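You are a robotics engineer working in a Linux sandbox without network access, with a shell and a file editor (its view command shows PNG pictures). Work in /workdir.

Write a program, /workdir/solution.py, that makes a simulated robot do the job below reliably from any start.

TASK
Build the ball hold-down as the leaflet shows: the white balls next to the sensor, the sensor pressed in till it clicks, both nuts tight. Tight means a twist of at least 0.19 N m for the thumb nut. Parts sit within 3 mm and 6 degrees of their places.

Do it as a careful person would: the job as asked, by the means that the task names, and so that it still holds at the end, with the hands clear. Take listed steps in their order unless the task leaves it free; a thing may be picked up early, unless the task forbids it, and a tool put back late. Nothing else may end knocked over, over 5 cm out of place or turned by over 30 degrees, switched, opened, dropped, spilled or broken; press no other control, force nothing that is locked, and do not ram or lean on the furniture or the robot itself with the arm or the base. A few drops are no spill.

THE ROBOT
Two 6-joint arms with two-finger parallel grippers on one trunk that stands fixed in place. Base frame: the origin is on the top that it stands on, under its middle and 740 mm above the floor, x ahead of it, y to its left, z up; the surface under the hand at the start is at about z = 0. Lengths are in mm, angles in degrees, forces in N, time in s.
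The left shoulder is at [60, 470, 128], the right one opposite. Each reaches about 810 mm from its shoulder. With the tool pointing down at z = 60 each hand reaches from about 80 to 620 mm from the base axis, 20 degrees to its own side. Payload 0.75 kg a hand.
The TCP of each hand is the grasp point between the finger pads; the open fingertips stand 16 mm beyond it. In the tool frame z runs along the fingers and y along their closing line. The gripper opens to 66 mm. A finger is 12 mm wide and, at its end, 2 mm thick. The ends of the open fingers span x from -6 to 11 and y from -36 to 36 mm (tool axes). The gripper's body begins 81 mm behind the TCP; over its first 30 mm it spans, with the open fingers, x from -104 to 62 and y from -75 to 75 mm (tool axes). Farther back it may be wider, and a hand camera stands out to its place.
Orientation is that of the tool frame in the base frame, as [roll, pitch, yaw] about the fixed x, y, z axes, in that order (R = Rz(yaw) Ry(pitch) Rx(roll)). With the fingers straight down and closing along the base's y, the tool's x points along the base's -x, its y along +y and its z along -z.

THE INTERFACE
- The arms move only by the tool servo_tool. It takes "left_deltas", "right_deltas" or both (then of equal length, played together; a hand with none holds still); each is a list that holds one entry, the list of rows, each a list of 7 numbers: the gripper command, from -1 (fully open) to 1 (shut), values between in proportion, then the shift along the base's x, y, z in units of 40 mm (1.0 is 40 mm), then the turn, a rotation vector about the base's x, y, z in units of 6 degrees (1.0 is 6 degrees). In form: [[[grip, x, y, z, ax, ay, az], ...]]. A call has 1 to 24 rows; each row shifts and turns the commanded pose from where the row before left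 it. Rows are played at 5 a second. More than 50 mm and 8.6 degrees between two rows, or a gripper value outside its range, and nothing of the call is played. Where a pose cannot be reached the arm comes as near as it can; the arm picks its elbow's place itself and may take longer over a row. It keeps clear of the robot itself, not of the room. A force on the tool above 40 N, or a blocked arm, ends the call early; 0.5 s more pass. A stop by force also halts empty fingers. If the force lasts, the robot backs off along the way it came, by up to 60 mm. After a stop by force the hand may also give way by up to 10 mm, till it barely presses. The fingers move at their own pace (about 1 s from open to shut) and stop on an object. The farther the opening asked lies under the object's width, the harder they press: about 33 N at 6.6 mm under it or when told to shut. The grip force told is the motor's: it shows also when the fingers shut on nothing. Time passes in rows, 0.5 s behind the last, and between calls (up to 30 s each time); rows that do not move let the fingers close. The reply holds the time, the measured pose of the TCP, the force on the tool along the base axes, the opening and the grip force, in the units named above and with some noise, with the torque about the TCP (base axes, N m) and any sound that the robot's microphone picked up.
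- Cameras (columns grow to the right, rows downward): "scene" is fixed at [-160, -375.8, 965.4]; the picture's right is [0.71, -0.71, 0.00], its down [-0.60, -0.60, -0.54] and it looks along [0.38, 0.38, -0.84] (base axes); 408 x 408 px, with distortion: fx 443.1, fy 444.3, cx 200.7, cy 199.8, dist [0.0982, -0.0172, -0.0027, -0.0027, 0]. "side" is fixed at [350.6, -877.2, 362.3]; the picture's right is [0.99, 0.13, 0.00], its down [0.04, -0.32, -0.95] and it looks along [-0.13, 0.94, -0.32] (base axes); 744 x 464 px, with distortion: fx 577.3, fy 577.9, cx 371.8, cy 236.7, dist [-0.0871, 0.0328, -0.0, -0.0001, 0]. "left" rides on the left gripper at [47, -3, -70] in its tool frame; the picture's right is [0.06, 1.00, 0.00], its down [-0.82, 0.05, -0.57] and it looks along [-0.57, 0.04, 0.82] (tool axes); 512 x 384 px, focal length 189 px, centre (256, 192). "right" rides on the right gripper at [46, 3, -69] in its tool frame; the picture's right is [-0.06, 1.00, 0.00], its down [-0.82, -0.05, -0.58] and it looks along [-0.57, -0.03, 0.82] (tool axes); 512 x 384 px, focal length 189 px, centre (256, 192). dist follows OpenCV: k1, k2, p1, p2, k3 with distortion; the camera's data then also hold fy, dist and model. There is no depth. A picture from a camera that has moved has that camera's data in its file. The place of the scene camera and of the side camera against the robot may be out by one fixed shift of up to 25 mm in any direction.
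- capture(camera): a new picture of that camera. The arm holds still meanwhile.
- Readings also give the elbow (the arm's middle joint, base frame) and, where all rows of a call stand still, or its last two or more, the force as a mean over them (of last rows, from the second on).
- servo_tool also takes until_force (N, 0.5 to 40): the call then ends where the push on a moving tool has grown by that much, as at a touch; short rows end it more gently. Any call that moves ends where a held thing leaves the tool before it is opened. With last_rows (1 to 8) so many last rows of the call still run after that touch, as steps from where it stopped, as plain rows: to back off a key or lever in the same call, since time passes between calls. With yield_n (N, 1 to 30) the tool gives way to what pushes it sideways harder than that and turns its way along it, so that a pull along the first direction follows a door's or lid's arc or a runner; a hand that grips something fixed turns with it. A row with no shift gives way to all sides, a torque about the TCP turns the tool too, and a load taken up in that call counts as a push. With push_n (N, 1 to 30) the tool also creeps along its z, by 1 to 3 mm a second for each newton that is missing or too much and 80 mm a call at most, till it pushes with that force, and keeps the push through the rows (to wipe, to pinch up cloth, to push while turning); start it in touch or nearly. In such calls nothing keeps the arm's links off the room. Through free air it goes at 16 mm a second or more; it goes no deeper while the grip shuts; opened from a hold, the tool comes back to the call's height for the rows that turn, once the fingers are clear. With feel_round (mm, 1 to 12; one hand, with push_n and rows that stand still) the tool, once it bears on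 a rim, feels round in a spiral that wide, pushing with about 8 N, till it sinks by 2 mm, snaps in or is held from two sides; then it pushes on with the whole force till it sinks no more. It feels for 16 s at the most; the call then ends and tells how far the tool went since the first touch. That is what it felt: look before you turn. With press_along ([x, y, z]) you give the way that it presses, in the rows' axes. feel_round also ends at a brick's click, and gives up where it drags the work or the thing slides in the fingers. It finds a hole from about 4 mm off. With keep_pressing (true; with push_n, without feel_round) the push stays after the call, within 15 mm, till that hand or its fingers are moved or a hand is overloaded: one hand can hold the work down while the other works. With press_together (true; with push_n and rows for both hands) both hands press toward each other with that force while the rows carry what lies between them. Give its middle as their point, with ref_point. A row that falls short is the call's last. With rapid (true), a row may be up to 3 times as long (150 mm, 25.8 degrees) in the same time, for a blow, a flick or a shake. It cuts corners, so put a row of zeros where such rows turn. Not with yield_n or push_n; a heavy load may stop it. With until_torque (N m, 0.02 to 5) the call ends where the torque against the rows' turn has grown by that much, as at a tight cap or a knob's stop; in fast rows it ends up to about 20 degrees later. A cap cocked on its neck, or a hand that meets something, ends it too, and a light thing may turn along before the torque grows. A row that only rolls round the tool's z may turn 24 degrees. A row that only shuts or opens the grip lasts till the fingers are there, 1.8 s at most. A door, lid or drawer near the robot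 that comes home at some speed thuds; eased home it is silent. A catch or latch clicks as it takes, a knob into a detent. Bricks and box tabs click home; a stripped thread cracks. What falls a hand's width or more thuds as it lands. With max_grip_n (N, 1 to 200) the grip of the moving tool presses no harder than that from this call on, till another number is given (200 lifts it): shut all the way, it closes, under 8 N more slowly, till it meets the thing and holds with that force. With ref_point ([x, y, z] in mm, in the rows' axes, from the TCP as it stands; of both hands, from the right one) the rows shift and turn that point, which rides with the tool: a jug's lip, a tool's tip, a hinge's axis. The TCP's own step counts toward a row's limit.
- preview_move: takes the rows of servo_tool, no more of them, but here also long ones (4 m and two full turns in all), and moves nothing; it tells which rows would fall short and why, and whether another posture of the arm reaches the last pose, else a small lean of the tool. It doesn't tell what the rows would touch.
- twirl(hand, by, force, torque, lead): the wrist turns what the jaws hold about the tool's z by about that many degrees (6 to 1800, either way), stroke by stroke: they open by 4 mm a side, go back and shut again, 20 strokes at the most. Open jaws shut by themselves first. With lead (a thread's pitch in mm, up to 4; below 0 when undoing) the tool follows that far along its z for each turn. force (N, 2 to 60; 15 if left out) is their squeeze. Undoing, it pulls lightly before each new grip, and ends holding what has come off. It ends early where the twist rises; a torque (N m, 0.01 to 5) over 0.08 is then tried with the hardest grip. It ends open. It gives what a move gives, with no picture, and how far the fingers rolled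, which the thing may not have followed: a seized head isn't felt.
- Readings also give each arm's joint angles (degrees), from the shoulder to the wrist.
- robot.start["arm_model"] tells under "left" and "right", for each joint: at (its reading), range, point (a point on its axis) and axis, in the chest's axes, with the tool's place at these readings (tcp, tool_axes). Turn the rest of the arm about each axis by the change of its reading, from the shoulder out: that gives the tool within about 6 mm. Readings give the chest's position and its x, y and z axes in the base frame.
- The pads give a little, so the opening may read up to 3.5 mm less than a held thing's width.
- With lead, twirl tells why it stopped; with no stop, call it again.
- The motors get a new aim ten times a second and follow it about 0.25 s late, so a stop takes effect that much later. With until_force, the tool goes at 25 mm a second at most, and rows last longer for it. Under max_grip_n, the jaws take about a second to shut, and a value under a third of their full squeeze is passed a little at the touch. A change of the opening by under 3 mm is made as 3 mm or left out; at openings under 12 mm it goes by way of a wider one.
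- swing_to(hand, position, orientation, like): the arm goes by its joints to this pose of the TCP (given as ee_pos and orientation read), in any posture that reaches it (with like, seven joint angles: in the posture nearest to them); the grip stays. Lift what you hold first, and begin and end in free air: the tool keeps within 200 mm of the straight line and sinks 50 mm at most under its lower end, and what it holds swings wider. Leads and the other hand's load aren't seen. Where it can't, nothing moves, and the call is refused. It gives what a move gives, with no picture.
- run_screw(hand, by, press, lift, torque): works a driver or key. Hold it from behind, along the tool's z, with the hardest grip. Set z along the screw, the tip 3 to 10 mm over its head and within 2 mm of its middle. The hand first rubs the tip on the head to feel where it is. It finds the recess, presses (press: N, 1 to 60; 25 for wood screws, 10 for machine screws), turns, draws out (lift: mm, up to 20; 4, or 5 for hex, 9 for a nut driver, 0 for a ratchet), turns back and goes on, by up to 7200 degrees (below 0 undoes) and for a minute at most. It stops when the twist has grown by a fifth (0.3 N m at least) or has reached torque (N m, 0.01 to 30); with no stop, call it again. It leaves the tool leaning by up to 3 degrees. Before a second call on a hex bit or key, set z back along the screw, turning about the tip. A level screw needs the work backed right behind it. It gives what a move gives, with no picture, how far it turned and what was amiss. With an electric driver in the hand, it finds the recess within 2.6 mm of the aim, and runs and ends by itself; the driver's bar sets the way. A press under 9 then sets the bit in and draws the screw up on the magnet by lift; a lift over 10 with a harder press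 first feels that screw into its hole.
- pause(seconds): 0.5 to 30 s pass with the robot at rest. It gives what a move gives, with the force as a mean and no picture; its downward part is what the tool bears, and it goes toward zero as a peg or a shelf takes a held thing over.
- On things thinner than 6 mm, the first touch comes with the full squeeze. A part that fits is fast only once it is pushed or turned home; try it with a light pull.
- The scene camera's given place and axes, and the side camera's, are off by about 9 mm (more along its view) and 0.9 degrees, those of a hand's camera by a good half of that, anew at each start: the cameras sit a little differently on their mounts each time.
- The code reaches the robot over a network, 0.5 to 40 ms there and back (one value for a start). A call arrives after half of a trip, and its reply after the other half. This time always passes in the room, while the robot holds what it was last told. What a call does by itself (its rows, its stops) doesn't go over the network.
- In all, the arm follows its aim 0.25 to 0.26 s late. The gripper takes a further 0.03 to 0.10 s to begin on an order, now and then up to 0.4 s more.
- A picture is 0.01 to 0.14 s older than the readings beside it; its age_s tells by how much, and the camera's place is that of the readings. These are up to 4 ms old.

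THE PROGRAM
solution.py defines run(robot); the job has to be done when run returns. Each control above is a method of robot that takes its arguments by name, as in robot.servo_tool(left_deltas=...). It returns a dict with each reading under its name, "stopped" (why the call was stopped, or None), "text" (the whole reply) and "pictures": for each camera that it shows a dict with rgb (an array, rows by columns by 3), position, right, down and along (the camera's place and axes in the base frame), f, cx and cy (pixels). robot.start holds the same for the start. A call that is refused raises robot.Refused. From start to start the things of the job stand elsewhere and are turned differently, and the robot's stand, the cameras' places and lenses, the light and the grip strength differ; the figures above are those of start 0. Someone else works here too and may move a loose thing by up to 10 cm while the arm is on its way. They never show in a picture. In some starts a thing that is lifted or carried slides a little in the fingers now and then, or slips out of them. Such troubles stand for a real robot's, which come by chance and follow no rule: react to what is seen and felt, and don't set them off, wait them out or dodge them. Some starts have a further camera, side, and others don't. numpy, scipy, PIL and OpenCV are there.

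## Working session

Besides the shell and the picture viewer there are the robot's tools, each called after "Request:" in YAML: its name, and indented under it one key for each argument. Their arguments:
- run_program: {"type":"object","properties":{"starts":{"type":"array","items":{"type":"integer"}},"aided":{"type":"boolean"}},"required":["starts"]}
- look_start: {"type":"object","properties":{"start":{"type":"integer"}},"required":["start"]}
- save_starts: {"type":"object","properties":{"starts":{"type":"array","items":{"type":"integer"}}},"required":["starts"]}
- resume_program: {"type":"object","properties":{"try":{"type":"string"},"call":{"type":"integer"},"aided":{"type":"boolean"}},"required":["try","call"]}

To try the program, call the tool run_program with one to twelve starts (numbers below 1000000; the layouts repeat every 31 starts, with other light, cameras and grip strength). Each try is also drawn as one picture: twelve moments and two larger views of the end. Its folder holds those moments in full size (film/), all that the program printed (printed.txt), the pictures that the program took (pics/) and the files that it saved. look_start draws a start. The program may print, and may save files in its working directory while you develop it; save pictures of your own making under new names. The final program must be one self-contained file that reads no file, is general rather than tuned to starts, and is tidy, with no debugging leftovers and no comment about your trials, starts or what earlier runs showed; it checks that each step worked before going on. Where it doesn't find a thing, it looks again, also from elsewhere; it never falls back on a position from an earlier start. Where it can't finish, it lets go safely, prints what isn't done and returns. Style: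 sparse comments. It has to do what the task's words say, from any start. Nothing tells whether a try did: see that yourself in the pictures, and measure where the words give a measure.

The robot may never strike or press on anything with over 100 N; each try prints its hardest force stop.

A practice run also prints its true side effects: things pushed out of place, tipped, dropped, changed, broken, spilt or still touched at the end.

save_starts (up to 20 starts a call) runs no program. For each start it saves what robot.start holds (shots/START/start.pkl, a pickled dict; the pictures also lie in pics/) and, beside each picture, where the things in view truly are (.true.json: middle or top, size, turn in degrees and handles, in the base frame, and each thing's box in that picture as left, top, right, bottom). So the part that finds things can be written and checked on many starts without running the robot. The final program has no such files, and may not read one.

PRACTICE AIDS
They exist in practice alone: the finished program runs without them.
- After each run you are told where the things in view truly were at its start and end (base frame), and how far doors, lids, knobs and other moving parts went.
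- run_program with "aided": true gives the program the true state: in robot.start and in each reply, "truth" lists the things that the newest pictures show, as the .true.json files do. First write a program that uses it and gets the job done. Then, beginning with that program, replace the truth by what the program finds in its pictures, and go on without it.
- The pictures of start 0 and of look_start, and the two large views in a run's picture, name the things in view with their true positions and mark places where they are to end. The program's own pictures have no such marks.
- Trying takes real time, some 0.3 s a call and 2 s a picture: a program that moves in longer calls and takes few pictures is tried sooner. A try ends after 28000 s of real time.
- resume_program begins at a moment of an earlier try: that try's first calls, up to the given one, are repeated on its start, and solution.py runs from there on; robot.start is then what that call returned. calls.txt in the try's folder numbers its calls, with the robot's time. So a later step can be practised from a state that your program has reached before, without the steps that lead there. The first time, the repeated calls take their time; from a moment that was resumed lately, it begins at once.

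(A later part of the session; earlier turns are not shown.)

```bash
cd /workdir; cat src/m0*.py src/m1_arm.py
```

```text
"""Builds the ball hold-down: cups, steel balls, white balls, sensor, cover, nuts.

Lengths are in mm and angles in radians. Both arms are first calibrated on the
carrier; after that, every pose is a true pose in the base frame.
"""
from dataclasses import dataclass
from functools import lru_cache
from itertools import product

import cv2
import numpy as np
from scipy.ndimage import map_coordinates
from scipy.optimize import least_squares
from scipy.spatial import cKDTree
from scipy.spatial.transform import Rotation

DEG = np.pi / 180
UP = np.array([0., 0., 1.])


class Trouble(Exception):
    """A step did not work out."""


# ---------------------------------------------------------------- geometry

def turn(axis, angle):
    angle = np.asarray(angle, float)
    i, j = (axis + 1) % 3, (axis + 2) % 3
    R = np.zeros(angle.shape + (3, 3))
    R[..., axis, axis] = 1
    R[..., i, i] = R[..., j, j] = np.cos(angle)
    R[..., j, i] = np.sin(angle)
    R[..., i, j] = -R[..., j, i]
    return R


def exp_rot(w):
    return cv2.Rodrigues(np.asarray(w, float))[0]


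def log_rot(R):
    return Rotation.from_matrix(R).as_rotvec()


def flip(R):
    return np.swapaxes(R, -1, -2)


def wrap(angle):
    return (angle + np.pi) % (2 * np.pi) - np.pi


def norm(v):
    return np.linalg.norm(v, axis=-1)


def at(xy, z):
    return np.array([xy[0], xy[1], z], float)


def ring(radius, z=0., count=24):
    a = np.arange(count) * 2 * np.pi / count
    return np.c_[radius * np.cos(a), radius * np.sin(a), np.full(count, float(z))]


def lattice(*axes):
    return np.stack(np.meshgrid(*axes, indexing="ij"), -1).reshape(-1, len(axes)).astype(float)


def attitude(yaw, tilt=0., side=0.):
    """Fingers down, the camera looking along yaw; tilt swings the fingers that way."""
    return turn(2, yaw) @ turn(0, side) @ turn(1, -np.asarray(tilt)) @ np.diag([-1., 1., -1.])


# ---------------------------------------------------------------- arms

FINGERTIP = 16.
OPEN = 66.
FRICTION = np.array([[.27, .19, .52, .13, .1, .33], [0, .48, 0, 0, 0, 0]]) * DEG
SAG = np.array([[0, .2, .7, 0, -.35, 0], [0, .9, 0, 0, 0, 0]]) * DEG
TOOL_IN_WRIST = np.array([[0., 0., 1.], [0., 1., 0.], [-1., 0., 0.]])


class Arm:
    """One arm. q holds the true joint angles (readings plus offsets), command those that the motors
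    were given, and meant those that the command stands for, once sag and slack are taken off."""

    def __init__(self, robot, name):
        self.robot, self.name = robot, name
        model = robot.start["arm_model"][name]
        points = np.array(model["point"], float)
        self.side = np.sign(points[1, 1])
        self.shoulder = points[1] + robot.start["chest position"]
        self.upper = norm(points[3] - points[1])
        self.fore = norm(points[5] - points[3])
        self.hand = norm(np.array(model["tcp"]) - points[5])
        self.crank = np.arccos((points[3, 2] - points[1, 2]) / self.upper) - model["at"][1] * DEG
        self.limits = np.delete(model["range"], 2, 0) * DEG + [4 * DEG, -4 * DEG]
        self.limits[2] = self.crank + 13 * DEG, 150 * DEG
        self.offset = np.zeros(6)
        self.slack = np.zeros(6)
        self.opening = OPEN
        self.note(robot.start)
        self.meant = self.q
        square = Rotation.from_euler("xyz", np.round(robot.start[name + "_orientation"], -1), degrees=True)
        self.command = self.ik(self.fk(self.q - self.by_load(SAG, self.q))[0], square.as_matrix())

        picture = robot.start["pictures"][name]
        p, R = self.pose()
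        self.drawn_mount = np.array([47.3, -2.83 * self.side, -70.]), R.T @ camera_axes(picture)
        self.camera_bias = picture["position"] - p - R @ self.drawn_mount[0]
        self.mount = self.drawn_mount

    def fk(self, q):
        q = np.moveaxis(np.asarray(q, float), -1, 0)
        waist = turn(2, q[0])
        upper = waist @ turn(1, q[1] + self.crank)
        fore = waist @ turn(1, q[1] + q[2] - np.pi / 2)
        hand = fore @ turn(0, q[3]) @ turn(1, q[4]) @ turn(0, q[5])
        p = self.shoulder + self.upper * upper[..., 2] + self.fore * fore[..., 0] + self.hand * hand[..., 0]
        return p, hand @ TOOL_IN_WRIST

    def ik(self, p, R):
        w = p - self.hand * R[..., 2] - self.shoulder
        waist = np.arctan2(w[..., 1], w[..., 0])
        cosine = (norm(w) ** 2 - self.upper ** 2 - self.fore ** 2) / (2 * self.upper * self.fore)
        bend = np.arccos(np.clip(cosine, -1, 1))
        lean = np.arctan2(norm(w[..., :2]), w[..., 2]) - np.arctan2(
            self.fore * np.sin(bend), self.upper + self.fore * np.cos(bend))
        M = flip(turn(2, waist) @ turn(1, lean + bend - np.pi / 2)) @ R @ TOOL_IN_WRIST.T
        return np.stack([waist, lean - self.crank, bend + self.crank, np.arctan2(M[..., 1, 0], -M[..., 2, 0]),
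                         np.arccos(np.clip(M[..., 0, 0], -1, 1)), np.arctan2(M[..., 0, 1], M[..., 0, 2])], -1)

    def allowed(self, q):
        reading = q - self.offset
        inside = ((reading > self.limits[:, 0]) & (reading < self.limits[:, 1])).all(-1)
        return inside & (q[..., 2] > self.crank + 8 * DEG) & (abs(q[..., 3]) < 80 * DEG) & (q[..., 4] > 15 * DEG)

    def pose(self):
        return self.fk(self.q)

    def bearing(self, p):
        return np.arctan2(p[1] - self.shoulder[1], p[0] - self.shoulder[0])

    def note(self, reply):
        self.reply = reply
        R = Rotation.from_euler("xyz", reply[self.name + "_orientation"], degrees=True).as_matrix()
        self.q = self.ik(np.array(reply[self.name + "_ee_pos"], float), R) + self.offset
        self.width = reply[self.name + "_gripper_width"]
        self.force = np.array(reply[self.name + "_wrist_force"], float)

    def recalibrate(self, x):
        self.q, self.meant = self.q - self.offset + x[:6], self.meant - self.offset + x[:6]
        self.offset = x[:6].copy()
        self.mount = self.drawn_mount[0] + x[6:9], self.drawn_mount[1] @ exp_rot(x[9:12])

    def by_load(self, table, q):
        load = np.sin(q[..., 1] + self.crank) + .6 * np.sin(q[..., 1] + q[..., 2])
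        return table[0] + table[1] * load[..., None]

    def send(self, aims, **options):
        """Plays the steps between the given commanded joint angles. Tells whether they all ran."""
        aims = np.array(aims) - self.by_load(SAG, np.array(aims))
        aims += self.command - aims[0]
        p, R = self.fk(aims)
        steps = np.c_[np.diff(p, axis=0) / 40, log_rot(R[1:] @ flip(R[:-1])) / (6 * DEG)]
        rows = np.c_[np.full(len(steps), 1 - 2 * self.opening / OPEN), steps].tolist()
        for i in range(0, len(rows), 24):
            self.note(self.robot.servo_tool(**{self.name + "_deltas": [rows[i:i + 24]]}, **options))
            if self.reply["stopped"] or "out of reach" in self.reply["text"]:
                self.rebase()
                return False
        self.command = aims[-1]
        return True

    def rebase(self):
        """After a stop, the motors are given the pose that they have."""
        self.meant, self.command, self.slack = self.q, self.q - self.offset, self.by_load(SAG, self.q)

    def follow(self, path, touching=False, **options):
        """Runs through joint angles, leading each joint by the play that its friction gives it.

        In free air, the next move makes up for most of what this one falls short by.
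        """
        aims, last, slack = [self.meant + self.slack], self.meant, self.slack
        for q, band in zip(path, self.by_load(FRICTION, np.array(path))):
            moving = abs(q - last) > .03 * DEG
            slack = np.where(moving, np.sign(q - last) * band, slack)
            last = np.where(moving, q, last)
            aims.append(last + slack)
        if not self.send(aims + aims[-1:], **options):
            return False
        self.slack = slack
        self.meant = last if touching else self.q - np.clip(.4 * (self.q - last), -.3 * DEG, .3 * DEG)
        return True

    def paced(self, path, pace=36.):
        """Spaces a dense path into rows that start and end gently."""
        p, R = self.fk(path)
        cost = np.maximum(norm(np.diff(p, axis=0)) / pace, norm(log_rot(R[1:] @ flip(R[:-1]))) / (min(6.5, pace / 2) * DEG))
        length = np.r_[0, np.cumsum(cost + 1e-9)]
        count = int(np.ceil(length[-1] + (1 if length[-1] > .5 else 0)))
        speed = np.minimum(1, np.minimum(np.arange(count) + 1, count - np.arange(count)) / 2)
        marks = np.cumsum(speed) / speed.sum() * length[-1]
        return np.array([np.interp(marks, length, path[:, j]) for j in range(6)]).T

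    def straight(self, start, p, R=None):
        p0, R0 = self.fk(start)
        w = np.zeros(3) if R is None else log_rot(R @ R0.T)
        t = np.linspace(0, 1, 16)[:, None]
        path = self.ik(p0 + t * (p - p0), Rotation.from_rotvec(t * w).as_matrix() @ R0)
        path[:, 5] = np.unwrap(path[:, 5])
        return path

    def line(self, p, R=None, pace=25., **options):
        return self.follow(self.paced(self.straight(self.meant, p, R), pace), **options)

    def point(self, local):
        p, R = self.pose()
        return p + R @ local

    def reach(self, p, R, tolerance=2., pace=25.):
        """Goes straight to a pose and corrects what the joints fall short by. Tells whether it got near."""
        free = self.line(p, R, pace)
        for _ in range(3):
            if not free or norm(self.pose()[0] - p) < tolerance:
                break
            free = self.follow([self.ik(p, R)])
        return free and norm(self.pose()[0] - p) < tolerance + 3

    def swung(self, q, local, target):
        """The joint angles with which the wrist alone brings a point of the tool over the target."""
        p, R = self.fk(q + np.vstack([np.zeros(6), np.eye(6)[3:5] * 1e-3]))
        spots = (p + R @ local)[:, :2]
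        return q + np.r_[0, 0, 0, np.linalg.solve((spots[1:] - spots[0]).T * 1e3, target[:2] - spots[0]), 0]

    def aim(self, local, target, tolerance=.7):
        for _ in range(5):
            if norm((self.point(local) - target)[:2]) < tolerance:
                break
            self.follow([np.r_[self.meant[:3], self.swung(self.q, local, target)[3:5], self.meant[5]]])

    def grip(self, opening, **options):
        self.opening = opening
        self.send([self.q] * 2, **options)

    def roll(self, q, pace=22., **options):
        """Turns the hand to the last of these joint angles, and aims the other joints squarely at theirs."""
        count = int(np.ceil(abs(q[5] - self.meant[5]) / (pace * DEG) + 1e-6))
        aims = [np.r_[q[:5], angle] for angle in np.linspace(self.meant[5], q[5], count + 1)]
        if not self.send([self.meant + self.slack] + aims, **options):
            return False
        self.meant, self.slack = q, np.zeros(6)
        return True

    def press(self, push, rows=6, **options):
        """Pushes straight down. Tells whether a click was heard."""
        still = [[1 - 2 * self.opening / OPEN] + [0.] * 6] * rows
        self.note(self.robot.servo_tool(**{self.name + "_deltas": [still]}, push_n=push, press_along=[0, 0, -1], **options))
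        self.rebase()
        return any(word in str(self.reply.get("heard")) for word in ("snap", "click"))

    def view_of(self, picture):
        R = camera_axes(picture) @ self.drawn_mount[1].T
        reading = self.ik(picture["position"] - self.camera_bias - R @ self.drawn_mount[0], R)
        return View(picture, self, reading)

    def capture(self):
        return self.view_of(self.robot.capture(camera=self.name)["pictures"][self.name])


def camera_axes(picture):
    return Rotation.from_matrix(np.array([picture["right"], picture["down"], picture["along"]]).T).as_matrix()
cat: 'src/m0*.py': No such file or directory
```

```bash
cd /workdir; cat src/m7_job.py
```

```text
# ---------------------------------------------------------------- the job

CUP_SEAT = HOLES + 5 * UP
BALL_SEAT = HOLES


def locate_carrier(view, carrier, fitted, held=None):
    """The carrier as this picture shows it: a function from its frame to the base frame, and the fit."""
    cups = [thing for thing in fitted if thing.kind == "cup"]
    empty = [i for i, hole in enumerate(HOLES) if all(norm((cup.p - hole)[:2]) > 5 for cup in cups)]
    parts = [PLATE[0]] + [PLATE[1 + i] for i in empty] + [cup.world(OUTLINES["cup"][0]) for cup in cups]
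    features = [(view.light, .06)] + [(-view.light, .06)] * len(empty) + [(-view.red, .05)] * len(cups)
    usable = None
    if held:
        p, R = view.tool
        solid = OUTLINES["cover"][0] if held.kind == "cover" else BULK.get(held.kind, lattice(*[[-11, 11]] * 3))
        usable = outside_of(view.project(p + held.world(solid) @ R.T), 5)

    def placed(x):
        R = turn(2, carrier.yaw) @ exp_rot(x[3:])
        return lambda X: carrier.origin + x[:3] + X @ R.T

    fit = fit_outlines(view, lambda x: [view.project(placed(x)(part)) for part in parts], features,
                       [4, 4, 1.5, .006, .006, .03], (10, 6, 3, 2, 1.5), usable)
    return placed(fit.x), fit


class Job(Hands):

    def seen_in_hand(self, view):
        p, R = view.tool
        held = Thing(self.held.kind, p + R @ self.held.p, R @ self.held.R)
        thing, fit = fit_thing(view, held, lambda x: (held.p + R @ x[:3], exp_rot(R @ x[3:]) @ held.R),
                               [2.5, 1, 1.5, .004, .05, .01], (10, 6, 3, 2, 1.5))
        mark("hand", x=fit.x, support=fit.support, held=vars(self.held))  #dev
        if fit.support > .5:
            self.held = Thing(held.kind, (thing.p - p) @ R, R.T @ thing.R)

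    def take_aim(self, plan, R, height):
        """Looks at the carrier and the held part from just above the goal. Gives the carrier as seen."""
        arm = plan.arm
        arm.reach(plan.goal.p - R @ self.held.p + height * UP, R, 4.)
        view = arm.capture()
        self.check_hold()
        world, fit = locate_carrier(view, self.room.carrier, self.room.fitted, self.held)
        mark("plate", x=fit.x, support=fit.support, matched=fit.matched)  #dev
        if fit.support < .5:
            print("  poor plate fit", fit.support, fit.x)  #dev
        self.seen_in_hand(view)
        return world

    def insert(self, arm, R, foot, mouth, offset, depth):
        """Tips the held part so that one edge of its foot dips into a hole, slides it to the wall and rights it."""
        axis = (R @ self.held.R)[:, 2]
        R = exp_rot(R[:, 1] * (np.cross(axis, UP) @ R[:, 1])) @ R
        high = np.cross(R[:, 1], UP)
        high *= np.sign(high @ (mouth - arm.shoulder))
        tipped = exp_rot(np.cross(high, UP) * 8 * DEG) @ R
        start = mouth + offset * high
        arm.reach(start + 6 * UP - tipped @ foot, tipped, 2.5)
        arm.aim(foot, start, 1.)
        e0 = arm.point(foot) - start
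        path = [arm.meant]
        shift = at(start - arm.point(foot), 0) * 0
        for p, attitude_there, pace in ((start - 3 * UP, tipped, 3.), (mouth - offset * high - 6 * UP, tipped, 3.),
                                        (mouth - 9 * UP, R, 4.), (mouth - (depth + 2) * UP, R, 4.)):
            path += list(arm.paced(arm.straight(path[-1], p - attitude_there @ foot, attitude_there), pace))
        arm.follow(path[1:], touching=True)
        print("  in", e0, arm.point(foot) - mouth, arm.force)  #dev
        return (mouth - arm.point(foot))[2] > .55 * depth

    def work_down(self, arm, R, foot, mouth, depth, sway=0.):
        """Lowers the held part by depth; where it stands on a stud, it circles there under a light push."""
        arm.reach(mouth + 4 * UP - R @ foot, R, 2.)
        arm.aim(foot, mouth, .8)
        log = [arm.point(foot) - mouth]  #dev
        sunk, radius, stuck = -2., 1.5, False
        while sunk < depth - 2.5 and not (stuck and radius > 5):
            level = mouth - min(sunk + (5 if stuck else 8), depth + 3) * UP
            path = list(arm.paced(arm.straight(arm.meant, level - R @ foot, R), 3.))
            if stuck:
                radius += 1.3
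                for a in np.arange(1, 17) * np.pi / 8:
                    turned = turn(2, sway * radius * np.sin(2 * a)) @ R
                    path.append(arm.ik(level + radius * min(1, a) * turn(2, a)[:, 0] - turned @ foot, turned))
            arm.follow(path, touching=True)
            self.check_hold()
            before, sunk = max(sunk, 0), (mouth - arm.point(foot))[2]
            stuck = sunk < before + 2.5
            log.append(arm.point(foot) - mouth)  #dev
        print("  down", *log)  #dev
        return sunk >= depth - 4.5

    def fit_sensor(self, plan):
        arm, R = plan.arm, self.carry(plan)
        for _ in range(4):
            mouth = self.take_aim(plan, R, 28.)(SOCKET)
            R, foot = self.righted(R), self.held.world([0, 0, -28])
            arm.reach(mouth + 5 * UP - R @ foot, R, 2.)
            arm.aim(foot, mouth)
            clicked = arm.press(20, feel_round=4)
            print("  pressed", arm.point(foot) - mouth, clicked)  #dev
            if clicked:
                self.let_go(7., plan.goal.hover)
                return
        raise Trouble("the sensor does not click")

    def righted(self, R):
        """The attitude near R in which the held part stands straight."""
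        return exp_rot(R[:, 1] * (np.cross((R @ self.held.R)[:, 2], UP) @ R[:, 1])) @ R

    def fit_cover(self, plan):
        arm, R = plan.arm, self.carry(plan)
        for _ in range(4):
            world = self.take_aim(plan, R, 32.)
            along = np.diff(world(STUDS), axis=0)[0]
            R = turn(2, Frame(None, np.arctan2(along[1], along[0])).facing(Thing("cover", None, R @ self.held.R).yaw).yaw) @ self.held.R.T
            if self.work_down(arm, R, self.held.world([0, 0, -15]), world(37 * UP), 20.5, .4 * DEG):
                self.let_go(12., plan.goal.hover)
                return
        raise Trouble("the cover does not go onto the studs")

    def sweep(self, arm, q):
        """The first and the last roll of the longest stroke that the hand has room for."""
        rolls = np.arange(-150, 151, 10) * DEG
        poses = np.c_[np.tile(q[:5], (len(rolls), 1)), rolls]
        clear = self.room.clearance(arm, poses, gripper_cloud(40), ("plate", "studs", "fitted")) > 5
        runs = [run for run in np.split(np.arange(len(rolls)), np.flatnonzero(np.diff(clear)) + 1) if clear[run[0]]]
        run = max(runs, key=len, default=[])
        if len(run) < 6:
            raise Trouble("no room to turn the nut")
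        return rolls[run[0]], rolls[run[-1]]

    def fit_nut(self, plan):
        arm, R = plan.arm, self.carry(plan)
        for _ in range(4):
            mouth = self.take_aim(plan, R, 22.)(plan.goal.place * [1, 1, 0] + 37 * UP)
            if self.work_down(arm, self.righted(R), self.held.world([0, 0, -7]), mouth, 9.):
                break
        else:
            raise Trouble("the nut does not go onto the stud")
        nut = Thing("nut", arm.point(self.held.p), np.eye(3))
        seat = 13 * UP
        first, last = self.sweep(arm, arm.q)
        print("  sweep", first / DEG, last / DEG)  #dev
        robot = arm.robot
        def tru(): return ' '.join('%d %d %d y%d t%d' % (*t['centre'], t['yaw'], t['tilt']) for t in robot.truth or [] if (t['name'] == 'thumb nut' and norm(t['centre'] - nut.p) < 20) or t['name'] == 'ball carrier')
        def T(): return 'T %.2f lag %.2f' % (arm.reply[arm.name + '_ft_torque'][2], (arm.command[5] + arm.offset[5] - arm.q[5]) / DEG)
        def over(roll): return np.r_[arm.ik(nut.p + seat, R)[:5], roll]
        for s in range(9):
            arm.grip(40.); arm.roll(over(first)); e0 = arm.point(seat) - nut.p
            for k in range(3):
                nut, fit = fit_standing(arm.capture(), nut, (10, 6, 3, 2, 1.5), 2.)
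                e = arm.point(seat) - nut.p
                if norm(e[:2]) < 1.2 and abs(e[2]) < 2: break
                arm.follow([over(first)])
            print(s, 'back', e0, k, e, 'nut', nut.p, '%.2f' % fit.support, tru(), end=' ')
            arm.grip(0.); ok = arm.roll(over(last), 12., until_torque=.15)
            print('fwd %.0f' % (arm.q[5] / DEG), arm.point(seat) - nut.p, T(), arm.width, arm.reply.get('heard', ''))
            if not ok and arm.q[5] < last - 30 * DEG:
                for i in range(10):
                    arm.roll(np.r_[arm.meant[:5], arm.meant[5] + 3 * DEG], 1.); arm.capture()
                    print('      %.1f' % (arm.q[5] / DEG), T(), tru(), arm.reply.get('heard', ''))
                    if arm.reply[arm.name + '_ft_torque'][2] > .36: break
                break
        self.let_go(14., plan.goal.hover)

    def fit_cup(self, plan):
        arm, R = plan.arm, self.carry(plan)
        for _ in range(4):
            mouth = self.take_aim(plan, R, 26.)(plan.goal.place * [1, 1, 0])
            if self.insert(arm, R, self.held.world([0, 0, -17]), mouth, 2.5, 12.):
                self.let_go()
                arm.capture()
                return
        raise Trouble("the cup does not go in")

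    def fit_ball(self, plan):
        arm, R = plan.arm, self.carry(plan)
        mouth = self.take_aim(plan, R, 16.)(self.room.carrier.local(plan.goal.p))
        arm.reach(mouth - R @ self.held.p, R, 2.)
        print("  at", arm.point(self.held.p) - mouth)  #dev
        self.check_hold()
        self.let_go()
        arm.capture()

    def fill(self, kind, places, install, rise=0., **wishes):
        for _ in range(len(places) + 8):
            free = [place for place in places
                    if not any(thing.kind == kind and norm(thing.p - place) < 1 for thing in self.room.fitted)]
            if not free:
                return
            try:
                plan = self.fetch(kind, [Goal(self.room.carrier.world(place) + rise * UP, place=place, **wishes) for place in free])
                mark("fetched", kind=kind, arm=plan.arm.name, place=plan.goal.place, state=dump_state(self))  #dev
                install(plan)
                self.room.fitted.append(Thing(kind, plan.goal.place, np.eye(3)))
            except Trouble as trouble:
                print(trouble)
                if self.held:
                    self.let_go()

    def cups(self):
        self.fill("cup", CUP_SEAT, self.fit_cup, ignore=("plate",))

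    def balls(self):
        self.fill("steel", BALL_SEAT[:4], self.fit_ball, 19., ignore=("plate", "fitted"))
        self.fill("white", BALL_SEAT[4:], self.fit_ball, 19., ignore=("plate", "fitted"))

    def sensor(self):
        self.fill("sensor", [SOCKET + 10 * UP], self.fit_sensor, ignore=("plate",), hover=33., tilts=(0, 10, 20, -12))

    def cover(self):
        self.fill("cover", [29 * UP], self.fit_cover, ignore=("plate", "fitted"), hover=35., yaws=self.room.carrier.yaw + BOTH_WAYS)

    def nuts(self):
        self.fill("nut", STUDS + 28 * UP, self.fit_nut, ignore=("plate", "studs"), hover=24., tilts=(0,))
```

```bash
cd /workdir; cat src/m6_handle.py src/m5_setup.py
```

```text
# ---------------------------------------------------------------- picking up and putting down

YAWS = np.arange(-180, 180, 10) * DEG
BOTH_WAYS = np.array([0, np.pi])
HOVER = 50.
WIDTH = {"cup": 39.7, "steel": 25., "white": 25., "nut": 25.7, "sensor": 25.8, "cover": 14.}
TIPS_BELOW = {"cup": 5.5, "steel": 6., "white": 6., "nut": 3., "sensor": 7., "cover": 8.}
BULK = {"cup": np.vstack([ring(20, 5, 12), ring(20, -5, 12), ring(15.5, -17, 12)]),
        "nut": ring(13, -7, 8), "sensor": np.vstack([ring(13, 10, 8), ring(13, -10, 8), ring(9, -28, 6)]),
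        "cover": np.vstack([rectangle(106, 42, -15), rectangle(80, 20, -15), rectangle(50, 1, -15)])}


class Slipped(Trouble):
    """The part is not in the hand."""


@dataclass
class Goal:
    """Where a part's origin is to go, and the yaws that it may have there."""
    p: np.ndarray
    ignore: tuple
    yaws: np.ndarray = None
    tilts: tuple = (0, 10, 20, 30, -12)
    lying: bool = False
    place: np.ndarray = None
    hover: float = HOVER


@dataclass
class Plan:
    cost: float
    arm: Arm = None
    thing: Thing = None
    goal: Goal = None
    seat: np.ndarray = None
    pick: np.ndarray = None
    places: np.ndarray = None


def seat_for(kind, tilt):
    """Where in the tool's frame a part's origin is gripped."""
    lean = np.sin(tilt)
    x = 0. if kind == "nut" and not tilt else 3 + 4 * lean
    return np.array([x, 0, FINGERTIP - (TIPS_BELOW[kind] - (5.5 - 4 * abs(lean)) * abs(lean)) / np.cos(tilt)])


def fan(yaws, tilts):
    return attitude(*lattice(np.atleast_1d(yaws), np.atleast_1d(tilts)).T)


def styles(thing, goal):
    """Ways to carry a part to a goal: its seat in the hand, the attitudes for picking, those for placing."""
    kind = thing.kind
    if kind in BALLS:
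        tilts = np.array([0, 15, 30, 42, -15]) * DEG
        yield seat_for(kind, 0.), fan(YAWS[::2], tilts), fan(YAWS[::2], tilts)
    elif thing.upright:
        for tilt in np.array(goal.tilts) * DEG:
            picks = thing.yaw + BOTH_WAYS if kind == "cover" else YAWS
            yield seat_for(kind, tilt), fan(picks, tilt), fan(YAWS if goal.yaws is None else goal.yaws, tilt)
    elif goal.lying:
        for way, tilt in lattice(BOTH_WAYS, np.array([0, 20, -20]) * DEG):
            yield seat_for(kind, tilt), fan(thing.yaw + way, tilt), fan(goal.yaws + way, tilt)
    else:
        for way, tilt in [(0, t * DEG) for t in (40, 45, 50, 55)] + [(np.pi, -t * DEG) for t in (45, 40, 35)]:
            yield seat_for(kind, 0.), fan(thing.yaw + way, tilt), fan(YAWS, tilt - np.sign(tilt) * np.pi / 2)


class Hands(Bench):
    """Carries parts about. held is the part in the busy arm's hand, with its pose in the tool's frame."""
    held = None

    def stance(self, arm, p, attitudes, seat, opening, ignore, hover=HOVER):
        """The cost and the attitude of the best way to have the seat at p."""
        heights = np.array([0, 12, hover])[:, None, None] * UP
        q = arm.ik(p - attitudes @ seat + heights, np.broadcast_to(attitudes, (3,) + attitudes.shape))
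        possible = arm.allowed(q).all(0)
        if not possible.any():
            return np.inf, None
        q, attitudes = q[:, possible], attitudes[possible]
        clear = self.room.clearance(arm, q, gripper_cloud(opening), ignore).min(0)
        tilt = np.arccos(np.clip(-attitudes[:, 2, 2], -1, 1)) / DEG
        stretch = np.maximum(25 - (q[-1, :, 2] - arm.crank) / DEG, 0)
        cost = .15 * tilt + 30 / np.maximum(clear, .1) + .25 * stretch + 2 * abs(q[0, :, 3]) + .6 * abs(q[0, :, 5]) ** 2
        cost[clear < 1] = np.inf
        return cost.min(), attitudes[cost.argmin()]

    def pick_stance(self, arm, thing, attitudes, seat):
        ignore = (thing, "table", "tray") if thing.kind in BALLS and thing.p[2] > 18 else (thing, "table")
        return self.stance(arm, thing.p, attitudes, seat, WIDTH[thing.kind] + 13, ignore)

    def place_stance(self, arm, kind, goal, attitudes, seat):
        return self.stance(arm, goal.p, attitudes, seat, WIDTH[kind] + 7, goal.ignore, goal.hover)

    def best_plan(self, things, goals, arms=None):
        best, known = Plan(np.inf), {}
        for arm, thing in product(arms or self.arms, things):
            for i, goal in enumerate(goals):
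                for j, (seat, picks, places) in enumerate(styles(thing, goal)):
                    key = arm, i, j, thing.upright, thing.kind == "cover" and thing
                    if key not in known:
                        known[key] = self.place_stance(arm, thing.kind, goal, places, seat)[0]
                    cost = known[key] + 2 * (arm is not self.busy) + 3 * (thing.trust < 2)
                    if cost < best.cost:
                        key = arm, thing, j
                        if key not in known:
                            known[key] = self.pick_stance(arm, thing, picks, seat)
                        if cost + known[key][0] < best.cost:
                            best = Plan(cost + known[key][0], arm, thing, goal, seat, known[key][1], places)
        return best

    def check_hold(self):
        if abs(self.busy.width - WIDTH[self.held.kind] + 1.5) > 4:
            raise Slipped("the %s is not in the hand" % self.held.kind)

    def pick(self, plan):
        """Looks at the part from above, then takes it."""
        arm, thing, R = plan.arm, plan.thing, plan.pick
        opening = WIDTH[thing.kind] + 13
        arm.opening = OPEN
        expected = thing.p, thing.yaw
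        view = self.look_from(arm, arm.ik(thing.p - R @ plan.seat + HOVER * UP, R))
        self.room.update(view)
        close, fit = fit_standing(view, thing, (8, 5, 3, 2, 1.5), 5 if thing.kind in BALLS else 2.5)
        if thing not in self.room.things or fit.support < .5 or norm((close.p - expected[0])[:2]) > 14:
            raise Trouble("the %s is not where it was seen" % thing.kind)
        if thing.kind == "cover" or not thing.upright:
            R = turn(2, wrap(close.yaw - expected[1])) @ R
        if not np.isfinite(self.pick_stance(arm, thing, R[None], plan.seat)[0]):
            raise Trouble("no room to grip the %s" % thing.kind)
        p = close.p - R @ plan.seat
        arm.opening = opening
        arm.reach(p + (thing.posts()[0][2] - thing.p[2] + 12) * UP, R, 3.)
        if arm.reach(p, R, 1.8):
            there = arm.pose()
            arm.grip(0.)
            self.held = Thing(thing.kind, plan.seat.copy(), there[1].T @ close.R)
            self.held.p[[0, 2]] = ((close.p - there[0]) @ there[1])[[0, 2]]
            self.room.things.remove(thing)
        arm.line(p + HOVER * UP, R)
        if not self.held:
            raise Trouble("the fingers did not get down to the %s" % thing.kind)
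        self.check_hold()

    def carry(self, plan):
        """Brings the held part over its goal, and gives the tool's attitude for it."""
        arm, held = plan.arm, self.held
        cost, R = self.place_stance(arm, held.kind, plan.goal, plan.places, held.p)
        if not np.isfinite(cost):
            raise Trouble("no room to put the %s down" % held.kind)
        bulk = held.world(BULK.get(held.kind, lattice(*[[-8, 8]] * 3)))
        self.travel(arm, arm.ik(plan.goal.p - R @ held.p + plan.goal.hover * UP, R), bulk)
        self.check_hold()
        return R

    def let_go(self, spare=7., lift=HOVER):
        arm = self.busy
        arm.grip(WIDTH[self.held.kind] + spare)
        self.held = None
        p, R = arm.pose()
        arm.line(p + lift * UP, R)

    def set_down(self, plan):
        arm, R = plan.arm, self.carry(plan)
        p = plan.goal.p - R @ self.held.p
        arm.reach(p + 9 * UP, R, 3.)
        arm.line(p - 4 * UP, R, 5., touching=True)
        self.check_hold()
        thing = Thing(self.held.kind, plan.goal.p, R @ self.held.R, trust=2)
        thing.R = turn(2, thing.yaw) @ (np.eye(3) if thing.upright else LYING)
        self.let_go(14.)
        self.room.things.append(thing)

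    def free_spots(self, kind, near, ignore=None):
        """Places with room for a part, the roomiest and nearest first."""
        X = lattice(np.arange(110, 471, 30), np.arange(-420, 421, 30), [HEIGHT[kind]])
        room = self.room.distance(X[:, None] * [1, 1, 0] + 8 * UP, (ignore, "table"))
        wanted = 120 if kind == "cover" else 42
        cost = norm(X - near) / 60 + 300 / np.maximum(room - wanted + 12, 1)
        return X[room > wanted][np.argsort(cost[room > wanted])]

    def staging(self, thing, goals):
        """A plan that puts a part down where, or turned so that, it can be taken to one of the goals."""
        best = Plan(np.inf)
        spots = self.free_spots(thing.kind, (thing.p + 2 * goals[0].p) / 3 if thing.upright else thing.p, thing)
        for count, spot in enumerate(spots[:60]):
            for yaw in YAWS[18::3] if thing.kind == "cover" else [0.]:
                first = self.best_plan([thing], [Goal(spot, ("table",), yaw + BOTH_WAYS if thing.kind == "cover" else None)])
                if first.cost < best.cost:
                    first.cost += self.best_plan([Thing(thing.kind, spot, turn(2, yaw), trust=2)], goals).cost
                    best = min(best, first, key=lambda plan: plan.cost)
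            if best.arm and count >= 5:
                break
        if not best.arm and not thing.upright:
            for spot in spots[:8]:
                yaws = self.arms[int(spot[1] < 0)].bearing(spot) + np.array([-115, 115]) * DEG
                plan = self.best_plan([thing], [Goal(at(spot, 13), ("table",), yaws, lying=True)])
                best = min(best, plan, key=lambda plan: plan.cost)
        return best

    def fetch(self, kind, goals):
        """Ends with a part of this kind in a hand that can take it to one of the goals. Gives that plan."""
        for _ in range(4):
            things = [thing for thing in self.room.things if thing.kind == kind]
            if not things:
                raise Trouble("no %s is in sight" % kind)
            plan = self.best_plan([thing for thing in things if thing.upright], goals)
            if plan.arm:
                self.pick(plan)
                return plan
            plan = min((self.staging(thing, goals) for thing in things), key=lambda plan: plan.cost)
            if not plan.arm:
                break
            print("  relay", kind, plan.arm.name, plan.thing.p, plan.goal.p, plan.goal.lying)  #dev
            self.pick(plan)
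            self.set_down(plan)
        raise Trouble("the %s cannot be brought to its place" % kind)

# ---------------------------------------------------------------- getting to know the place

class Bench:
    """The two arms and what they have seen."""

    def __init__(self, robot):
        self.arms = [Arm(robot, "left"), Arm(robot, "right")]
        self.room = Room()
        self.busy = None

    def home(self, arm):
        p = np.array([270., 450 * arm.side, 260.])
        return arm.ik(p, attitude(-arm.side * np.pi / 2))

    def travel(self, arm, goal, load=None):
        if self.busy not in (None, arm):
            self.travel(self.busy, self.home(self.busy))
        self.busy = arm
        cloud = gripper_cloud(arm.opening)
        cloud = cloud if load is None else np.vstack([cloud, load])
        for _ in range(3):
            if arm.follow(arm.paced(self.room.route(arm, goal, cloud))):
                return
        raise Trouble("the %s arm is blocked" % arm.name)

    def look_from(self, arm, q):
        self.travel(arm, q)
        return arm.capture()

    def survey(self, arm, x=270.):
        views = []
        for y in (450, 310, 170, 40):
            q = arm.ik(np.array([x, y * arm.side, 260.]), attitude(-arm.side * np.pi / 2))
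            if arm.allowed(q):
                views.append(self.look_from(arm, q))
        return views

    def viewpoints(self, arm, target, distances, count):
        """Poses that look at the target and differ from each other as much as they can."""
        yaw, tilt, side, distance = lattice(np.arange(-90, 91, 30), [-15, 5, 25], [-18, 0, 18], distances).T
        R = attitude(arm.bearing(target) + yaw * DEG, tilt * DEG, side * DEG)
        offset = arm.mount[0] + distance[:, None] * [-.12, 0, 1]
        q = arm.ik(target - np.einsum("nij,nj->ni", R, offset), R)
        q = q[arm.allowed(q)]
        q = q[self.room.clearance(arm, q, gripper_cloud(OPEN)) > 45]
        chosen = []
        while len(chosen) < min(count, len(q)):
            spread = norm((q[:, None] - np.array(chosen or [q.mean(0)])) * [1, 2, 1.5, 1.5, 1.5, .6])
            chosen.append(q[spread.min(1).argmax()])
        return sorted(chosen, key=lambda q: q[5] * arm.side)

    def find_carrier(self, views):
        score, carrier = max(map(spot_plate, views), key=lambda found: found[0])
        if score < .1:
            raise Trouble("the carrier is not in sight")
        return carrier

    def set_up(self):
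        left, right = self.arms
        self.travel(left, self.home(left))
        views = self.survey(right) + self.survey(left)
        carrier = self.room.carrier = self.find_carrier(views)
        foot = max(self.room.leaflet.origin[0], carrier.world(rectangle(106, 53))[:, 0].max() + 20)
        self.room.leaflet = Frame(np.array([foot, 0., 0.]))
        for arm in self.arms:
            views += [self.look_from(arm, q) for q in self.viewpoints(arm, carrier.origin, [200, 290], 7)]
        frames = [spot_plate(view)[1] for view in views]
        sightings = [frame and plate_sighting(view, frame.facing(carrier.yaw)) for view, frame in zip(views, frames)]
        carrier, misfit = calibrate(self.arms, [s for s in sightings if s], carrier)
        print("cal", len(misfit), np.percentile(misfit, [50, 90, 100]))  #dev
        for view in views:
            view.place()
        self.room.carrier = toward_bracket(carrier, views)
        self.room.leaflet = spot_leaflet(views, carrier)
        for view in views:
            self.room.update(view)
```

```bash
cd /workdir; cat src/m2_view.py
```

```text
# ---------------------------------------------------------------- pictures

FINGER_SHAPE = np.array([[-3, -.5, 17], [10, -.5, 17], [-3, 3.5, 17], [10, 3.5, 17],
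                         [-18, 1, -66], [20, 1, -52], [-18, 56, -66], [20, 46, -52]], float)
PIXELS = lattice(np.arange(4, 512, 6), np.arange(4, 384, 6))


@dataclass
class Frame:
    """A place and a yaw on the table."""
    origin: np.ndarray
    yaw: float = 0.

    def world(self, local):
        return self.origin + np.asarray(local, float) @ turn(2, self.yaw).T

    def local(self, world):
        return (world - self.origin) @ turn(2, self.yaw)

    def moved(self, x):
        return Frame(self.origin + [x[0], x[1], 0], self.yaw + x[2])

    def facing(self, yaw):
        return Frame(self.origin, yaw + wrap(2 * (self.yaw - yaw)) / 2)


class View:
    """A picture from a hand's camera, placed by its arm's calibration.

    Against the table's grey, light is the brightness, red the excess of red over blue, warm that as a share.
    """

    def __init__(self, picture, arm, reading):
        self.rgb = np.ascontiguousarray(picture["rgb"])
        self.f = picture["f"]
        self.centre = np.array([picture["cx"], picture["cy"]]) - .5
        self.arm, self.reading, self.width = arm, reading, arm.width
        self.place()
        spots = PIXELS[self.open_at(PIXELS) & (self.ray(PIXELS)[:, 2] < -.6)].astype(int)
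        colours = self.rgb[spots[:, 1], spots[:, 0]] + 1.
        tint = np.log(colours[:, 0] / colours[:, 2])
        greys = colours[abs(tint - np.median(tint)) < .2]
        red, green, blue = cv2.split((self.rgb / np.percentile(greys, 45, axis=0)).astype(np.float32))
        self.light = .3 * red + .59 * green + .11 * blue
        self.red = red - blue
        self.warm = self.red / (red + blue + .15)

    def place(self):
        self.tool = p, R = self.arm.fk(self.reading + self.arm.offset)
        self.C, self.R = p + R @ self.arm.mount[0], R @ self.arm.mount[1]
        hidden = np.zeros(self.rgb.shape[:2], np.uint8)
        for side in (-1, 1):
            finger = (FINGER_SHAPE + [0, self.width / 2, 0]) * [1, side, 1]
            outline = self.project(p + finger @ R.T)
            cv2.fillConvexPoly(hidden, cv2.convexHull(outline[np.isfinite(outline[:, 0])].astype(np.int32)), 1)
            u = int(np.clip(outline[0, 0] + 110 * side, 0, hidden.shape[1]))
            hidden[195:, slice(0, u) if side < 0 else slice(u, None)] = 1
        self.free = cv2.dilate(hidden, np.ones((7, 7), np.uint8)) == 0

    def project(self, X, camera=None):
        C, R = camera or (self.C, self.R)
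        q = (X - C) @ R
        return np.where(q[..., 2:] > 10, self.centre + self.f * q[..., :2] / np.maximum(q[..., 2:], 10), np.nan)

    def ray(self, uv):
        uv = np.asarray(uv, float)
        d = np.concatenate([(uv - self.centre) / self.f, np.ones(uv.shape[:-1] + (1,))], -1) @ self.R.T
        return d / norm(d)[..., None]

    def ground(self, uv, z):
        d = self.ray(uv)
        return self.C + d * (z - self.C[2]) / np.minimum(d[..., 2:], -1e-3)

    def open_at(self, uv):
        u, v = np.moveaxis(np.rint(np.nan_to_num(uv, nan=-1).clip(-1, 9999)).astype(int), -1, 0)
        rows, columns = self.free.shape
        inside = (u > 1) & (v > 1) & (u < columns - 2) & (v < rows - 2)
        return inside & self.free[np.clip(v, 0, rows - 1), np.clip(u, 0, columns - 1)]

    def sees(self, X):
        return self.open_at(self.project(X))

    def slant(self, X):
        return norm(X[..., :2] - self.C[:2]) / (self.C[2] - X[..., 2])

    def read(self, image, X):
        return sample(image, np.nan_to_num(self.project(X)))

    def chart(self, image, X):
        """The picture laid on a grid of points, and which of these are in sight."""
        uv = np.nan_to_num(self.project(X), nan=-9).clip(-9, 9999).astype(np.float32)
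        return cv2.remap(image, uv[..., 0], uv[..., 1], cv2.INTER_LINEAR), self.open_at(uv)


def grid(x, y, z, step):
    xs, ys = np.arange(*x, step), np.arange(*y, step)
    return lattice(xs, ys, [z]).reshape(len(xs), len(ys), 3)


def sample(image, uv, order=1):
    return map_coordinates(image, [uv[..., 1], uv[..., 0]], order=order, mode="nearest", prefilter=False)


def blur(image, sigma):
    return cv2.GaussianBlur(image, (0, 0), sigma)


def find_edges(image, uv, normals, span):
    """How far along each normal the image falls most steeply, and by how much."""
    s = np.arange(-span - 1, span + 1.01, .25)
    values = sample(image, uv[:, None] + s[:, None] * normals[:, None], 3)
    fall = values[:, :-4] - values[:, 4:]
    rows, best = np.arange(len(uv)), fall.argmax(1)
    k = np.clip(best, 1, fall.shape[1] - 2)
    a, b, c = fall[rows, k - 1], fall[rows, k], fall[rows, k + 1]
    return s[k + 2] + .25 * np.clip(.5 * (a - c) / (a - 2 * b + c - 1e-9), -1, 1), np.where(best == k, b, 0)


def hull_walk(uv):
    """Evenly spaced places round the hull of some points: two corners, the share of each, the normal."""
    valid = np.flatnonzero(np.isfinite(uv[:, 0]))
    if len(valid) < 3:
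        return np.zeros(0, int), np.zeros(0, int), np.zeros((0, 1)), np.zeros((0, 2))
    first = valid[cv2.convexHull(uv[valid].astype(np.float32), returnPoints=False)[:, 0]]
    second = np.roll(first, -1)
    sides = uv[second] - uv[first]
    lengths = norm(sides) + 1e-9
    ends = np.cumsum(lengths)
    marks = np.arange(.5, ends[-1], min(2.5, ends[-1] / 24 + 1e-3))
    k = np.searchsorted(ends, marks)
    normals = sides[k, ::-1] * [1, -1] / lengths[k, None]
    return first[k], second[k], 1 - ((ends[k] - marks) / lengths[k])[:, None], normals


@dataclass
class Fit:
    x: np.ndarray
    spread: np.ndarray
    matched: np.ndarray
    seen: np.ndarray
    total: np.ndarray

    @property
    def support(self):
        return self.matched.sum() / max(self.seen.sum(), 1)

    @property
    def exposure(self):
        return self.seen.sum() / max(self.total.sum(), 1)


def fit_outlines(view, shape, features, prior, spans, usable=None):
    """Fits convex outlines to edges. shape(x) gives each outline's points in the picture, and
    features for each an image that is higher inside it and the least fall that counts as an edge."""
    prior = np.array(prior, float)
    x = np.zeros(len(prior))
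    for span in spans:
        outlines = shape(x)
        nudged = [shape(x + 1e-3 * step) for step in np.diag(prior)]
        gaps, slopes, strong, owner, total = [], [], [], [], []
        for i, (corners, (image, least)) in enumerate(zip(outlines, features)):
            a, b, t, n = hull_walk(corners)
            uv = corners[a] * (1 - t) + corners[b] * t
            keep = view.open_at(uv) & (True if usable is None else usable(uv))
            total.append(len(uv))
            a, b, t, n, uv = a[keep], b[keep], t[keep], n[keep], uv[keep]
            gap, fall = find_edges(image, uv, n, span)
            gaps.append(gap)
            strong.append(fall > least)
            owner.append(np.full(len(uv), i))
            slopes.append(np.array([((o[i][a] * (1 - t) + o[i][b] * t - uv) * n).sum(1) for o in nudged]).T * 1e3)
        gaps, strong, owner = np.concatenate(gaps), np.concatenate(strong), np.concatenate(owner)
        J, step = np.nan_to_num(np.vstack(slopes)), np.zeros(len(x))
        for scale in np.geomspace(span, max(.3, span / 6), 6):
            w = strong / (1 + ((gaps - J @ step) / scale) ** 2) / max(.3, span / 6) ** 2
            information = J.T * w @ J + np.eye(len(x))
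            step = np.linalg.solve(information, J.T @ (w * gaps) - x / prior)
        x = x + step * prior
    matched = strong & (abs(gaps - J @ step) < .8)
    return Fit(x, np.linalg.inv(information) * np.outer(prior, prior), np.bincount(owner, matched, len(total)),
               np.bincount(owner, minlength=len(total)), np.array(total))


def best_match(chart, X, pattern, yaws):
    """The score and frame with which a pattern of weights lies best on a chart."""
    best = 0., None
    for yaw in yaws:
        score = cv2.filter2D(chart, -1, pattern(yaw), borderType=cv2.BORDER_CONSTANT)
        cell = np.unravel_index(score.argmax(), score.shape)
        if score[cell] > best[0]:
            best = score[cell], Frame(X[cell].copy(), yaw)
    return best


def weights(parts):
    size = int(round(np.sqrt(len(parts[0][0]))))
    return sum(mask * weight / mask.sum() for mask, weight in parts).reshape(size, size).astype(np.float32)


def rectangle(half_length, half_width, z=0.):
    t = np.linspace(-1, 1, 9)
    return np.vstack([lattice(t * half_length, [-half_width, half_width], [z]),
                      lattice([-half_length, half_length], t[1:-1] * half_width, [z])])


# ---------------------------------------------------------------- the carrier and the leaflet

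PLATE_TOP, STUD_TOP = 26., 61.
HOLES = lattice([-54, 0, 54], [-27, 27], [0])
STUDS = lattice([-94, 94], [0], [0])
SOCKET = np.array([128., 0., 0.])
PLATE = [rectangle(106, 53)] + [hole + ring(16.1, 0, 48) for hole in HOLES]
CHART_STEP = 4


@lru_cache(maxsize=None)
def plate_pattern(yaw):
    reach = np.arange(-132, 133, CHART_STEP)
    X = lattice(reach, reach, [0]) @ turn(2, yaw)
    beyond = np.maximum(abs(X[:, 0]) - 106, abs(X[:, 1]) - 53)
    hole = norm(X[:, None] - HOLES).min(1)
    return weights([((beyond < -2) & (hole > 21), 1.), ((hole < 16) & (hole > 11), -.4),
                    ((beyond > 2) & (beyond < 12), -.6)])


def spot_plate(view):
    """Searches a picture for the carrier. Gives a score and a rough frame, either way round."""
    X = grid((-20, 600), (-420, 420), PLATE_TOP, CHART_STEP)
    light, seen = view.chart(blur(view.light, 1), X)
    seen &= view.slant(X) < 1.6
    return best_match(np.clip(np.log(light + .05), -.1, .35) * seen, X, plate_pattern, np.arange(0, 180, 4) * DEG)


def plate_sighting(view, carrier):
    """The camera's pose against the empty carrier, with the weight that it deserves."""
    C, R = carrier.local(view.C), turn(2, -carrier.yaw) @ view.R

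    def camera(x):
        axes = R @ exp_rot(x[3:])
        return axes @ R.T @ C + x[:3], axes

    fit = fit_outlines(view, lambda x: [view.project(part, camera(x)) for part in PLATE],
                       [(view.light, .06)] + [(-view.light, .06)] * 6, [20] * 3 + [.1] * 3, (7, 4, 2.5, 1.5))
    if fit.support < .7 or fit.exposure < .35 or fit.matched[1:].sum() < 60:
        return None
    spread = fit.spread + np.diag([.35] * 3 + [.002] * 3) ** 2
    return view, *camera(fit.x), np.linalg.cholesky(np.linalg.inv(spread))


def toward_bracket(carrier, views):
    """The carrier's frame, turned so that its x points to the black bracket."""
    patch = lattice([114, 120, 136, 142], [-13, 13], [0])
    shades = []
    for frame in (carrier, carrier.moved([0, 0, np.pi])):
        seen = [np.median(v.read(v.light, frame.world(patch))) for v in views if v.sees(frame.world(patch)).all()]
        shades.append(np.median(seen) if seen else .65)
    return carrier.moved([0, 0, np.pi * (shades[1] < shades[0])])


def calibrate(arms, sightings, carrier):
    """Fits the joints' offsets, the cameras' mounts and the carrier's place. Gives each sighting's misfit."""
    prior = np.r_[np.tile([1.2 * DEG] + [.6 * DEG] * 2 + [2 * DEG] * 3 + [5] * 3 + [.4 * DEG] * 3, len(arms)), 50, 50, .2]
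    C, R, weight = (np.array([s[i] for s in sightings]) for i in (1, 2, 3))
    readings = np.array([s[0].reading for s in sightings])

    def misfit(x):
        x = x * prior
        frame, error = carrier.moved(x[-3:]), np.zeros((len(sightings), 6))
        for arm, y in zip(arms, x[:-3].reshape(-1, 12)):
            own = np.array([s[0].arm is arm for s in sightings])
            if own.any():
                p, T = arm.fk(readings[own] + y[:6])
                axes = turn(2, -frame.yaw) @ T @ arm.drawn_mount[1] @ exp_rot(y[9:])
                place = frame.local(p + T @ (arm.drawn_mount[0] + y[6:9]))
                error[own] = np.c_[place - np.einsum("nij,nj->ni", axes @ flip(R[own]), C[own]),
                                   log_rot(flip(R[own]) @ axes)]
        return np.einsum("nij,ni->nj", weight, error)

    x = least_squares(lambda x: np.r_[misfit(x).ravel(), x], np.zeros(len(prior))).x
    x = least_squares(lambda x: np.r_[misfit(x).ravel(), x], x, loss="soft_l1", f_scale=1.5, max_nfev=15).x
    for arm, y in zip(arms, (x * prior)[:-3].reshape(-1, 12)):
        arm.recalibrate(y)
    return carrier.moved((x * prior)[-3:]), np.sqrt((misfit(x) ** 2).mean(1))


def leaflet_pattern(yaw):
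    reach = np.arange(-264, 265, CHART_STEP)
    x, y, _ = (lattice(reach, reach, [0]) @ turn(2, yaw)).T
    y = abs(y)
    return weights([((x > 0) & (x < 24) & (y < 210), 1.), ((x < 0) & (x > -24) & (y < 210), -.85),
                    ((x > 0) & (x < 24) & (y > 215) & (y < 260), -.15)])


def spot_leaflet(views, carrier):
    """The middle and yaw of the leaflet's foot."""
    X = grid((330, 720), (-440, 440), 0, CHART_STEP)
    white, count = np.zeros(X.shape[:2], np.float32), np.zeros(X.shape[:2], np.float32)
    aside = (abs(carrier.local(X)[..., :2]) > [125, 72]).any(-1)
    for view in views:
        light, seen = view.chart(view.light, X)
        seen &= aside & (view.slant(X) < 2.2)
        white += seen * np.clip((light - 1.25) / .2, -1, 1)
        count += seen
    return best_match(white / np.maximum(count, 1), X, leaflet_pattern, np.arange(-24, 25, 2) * DEG)[1]
```

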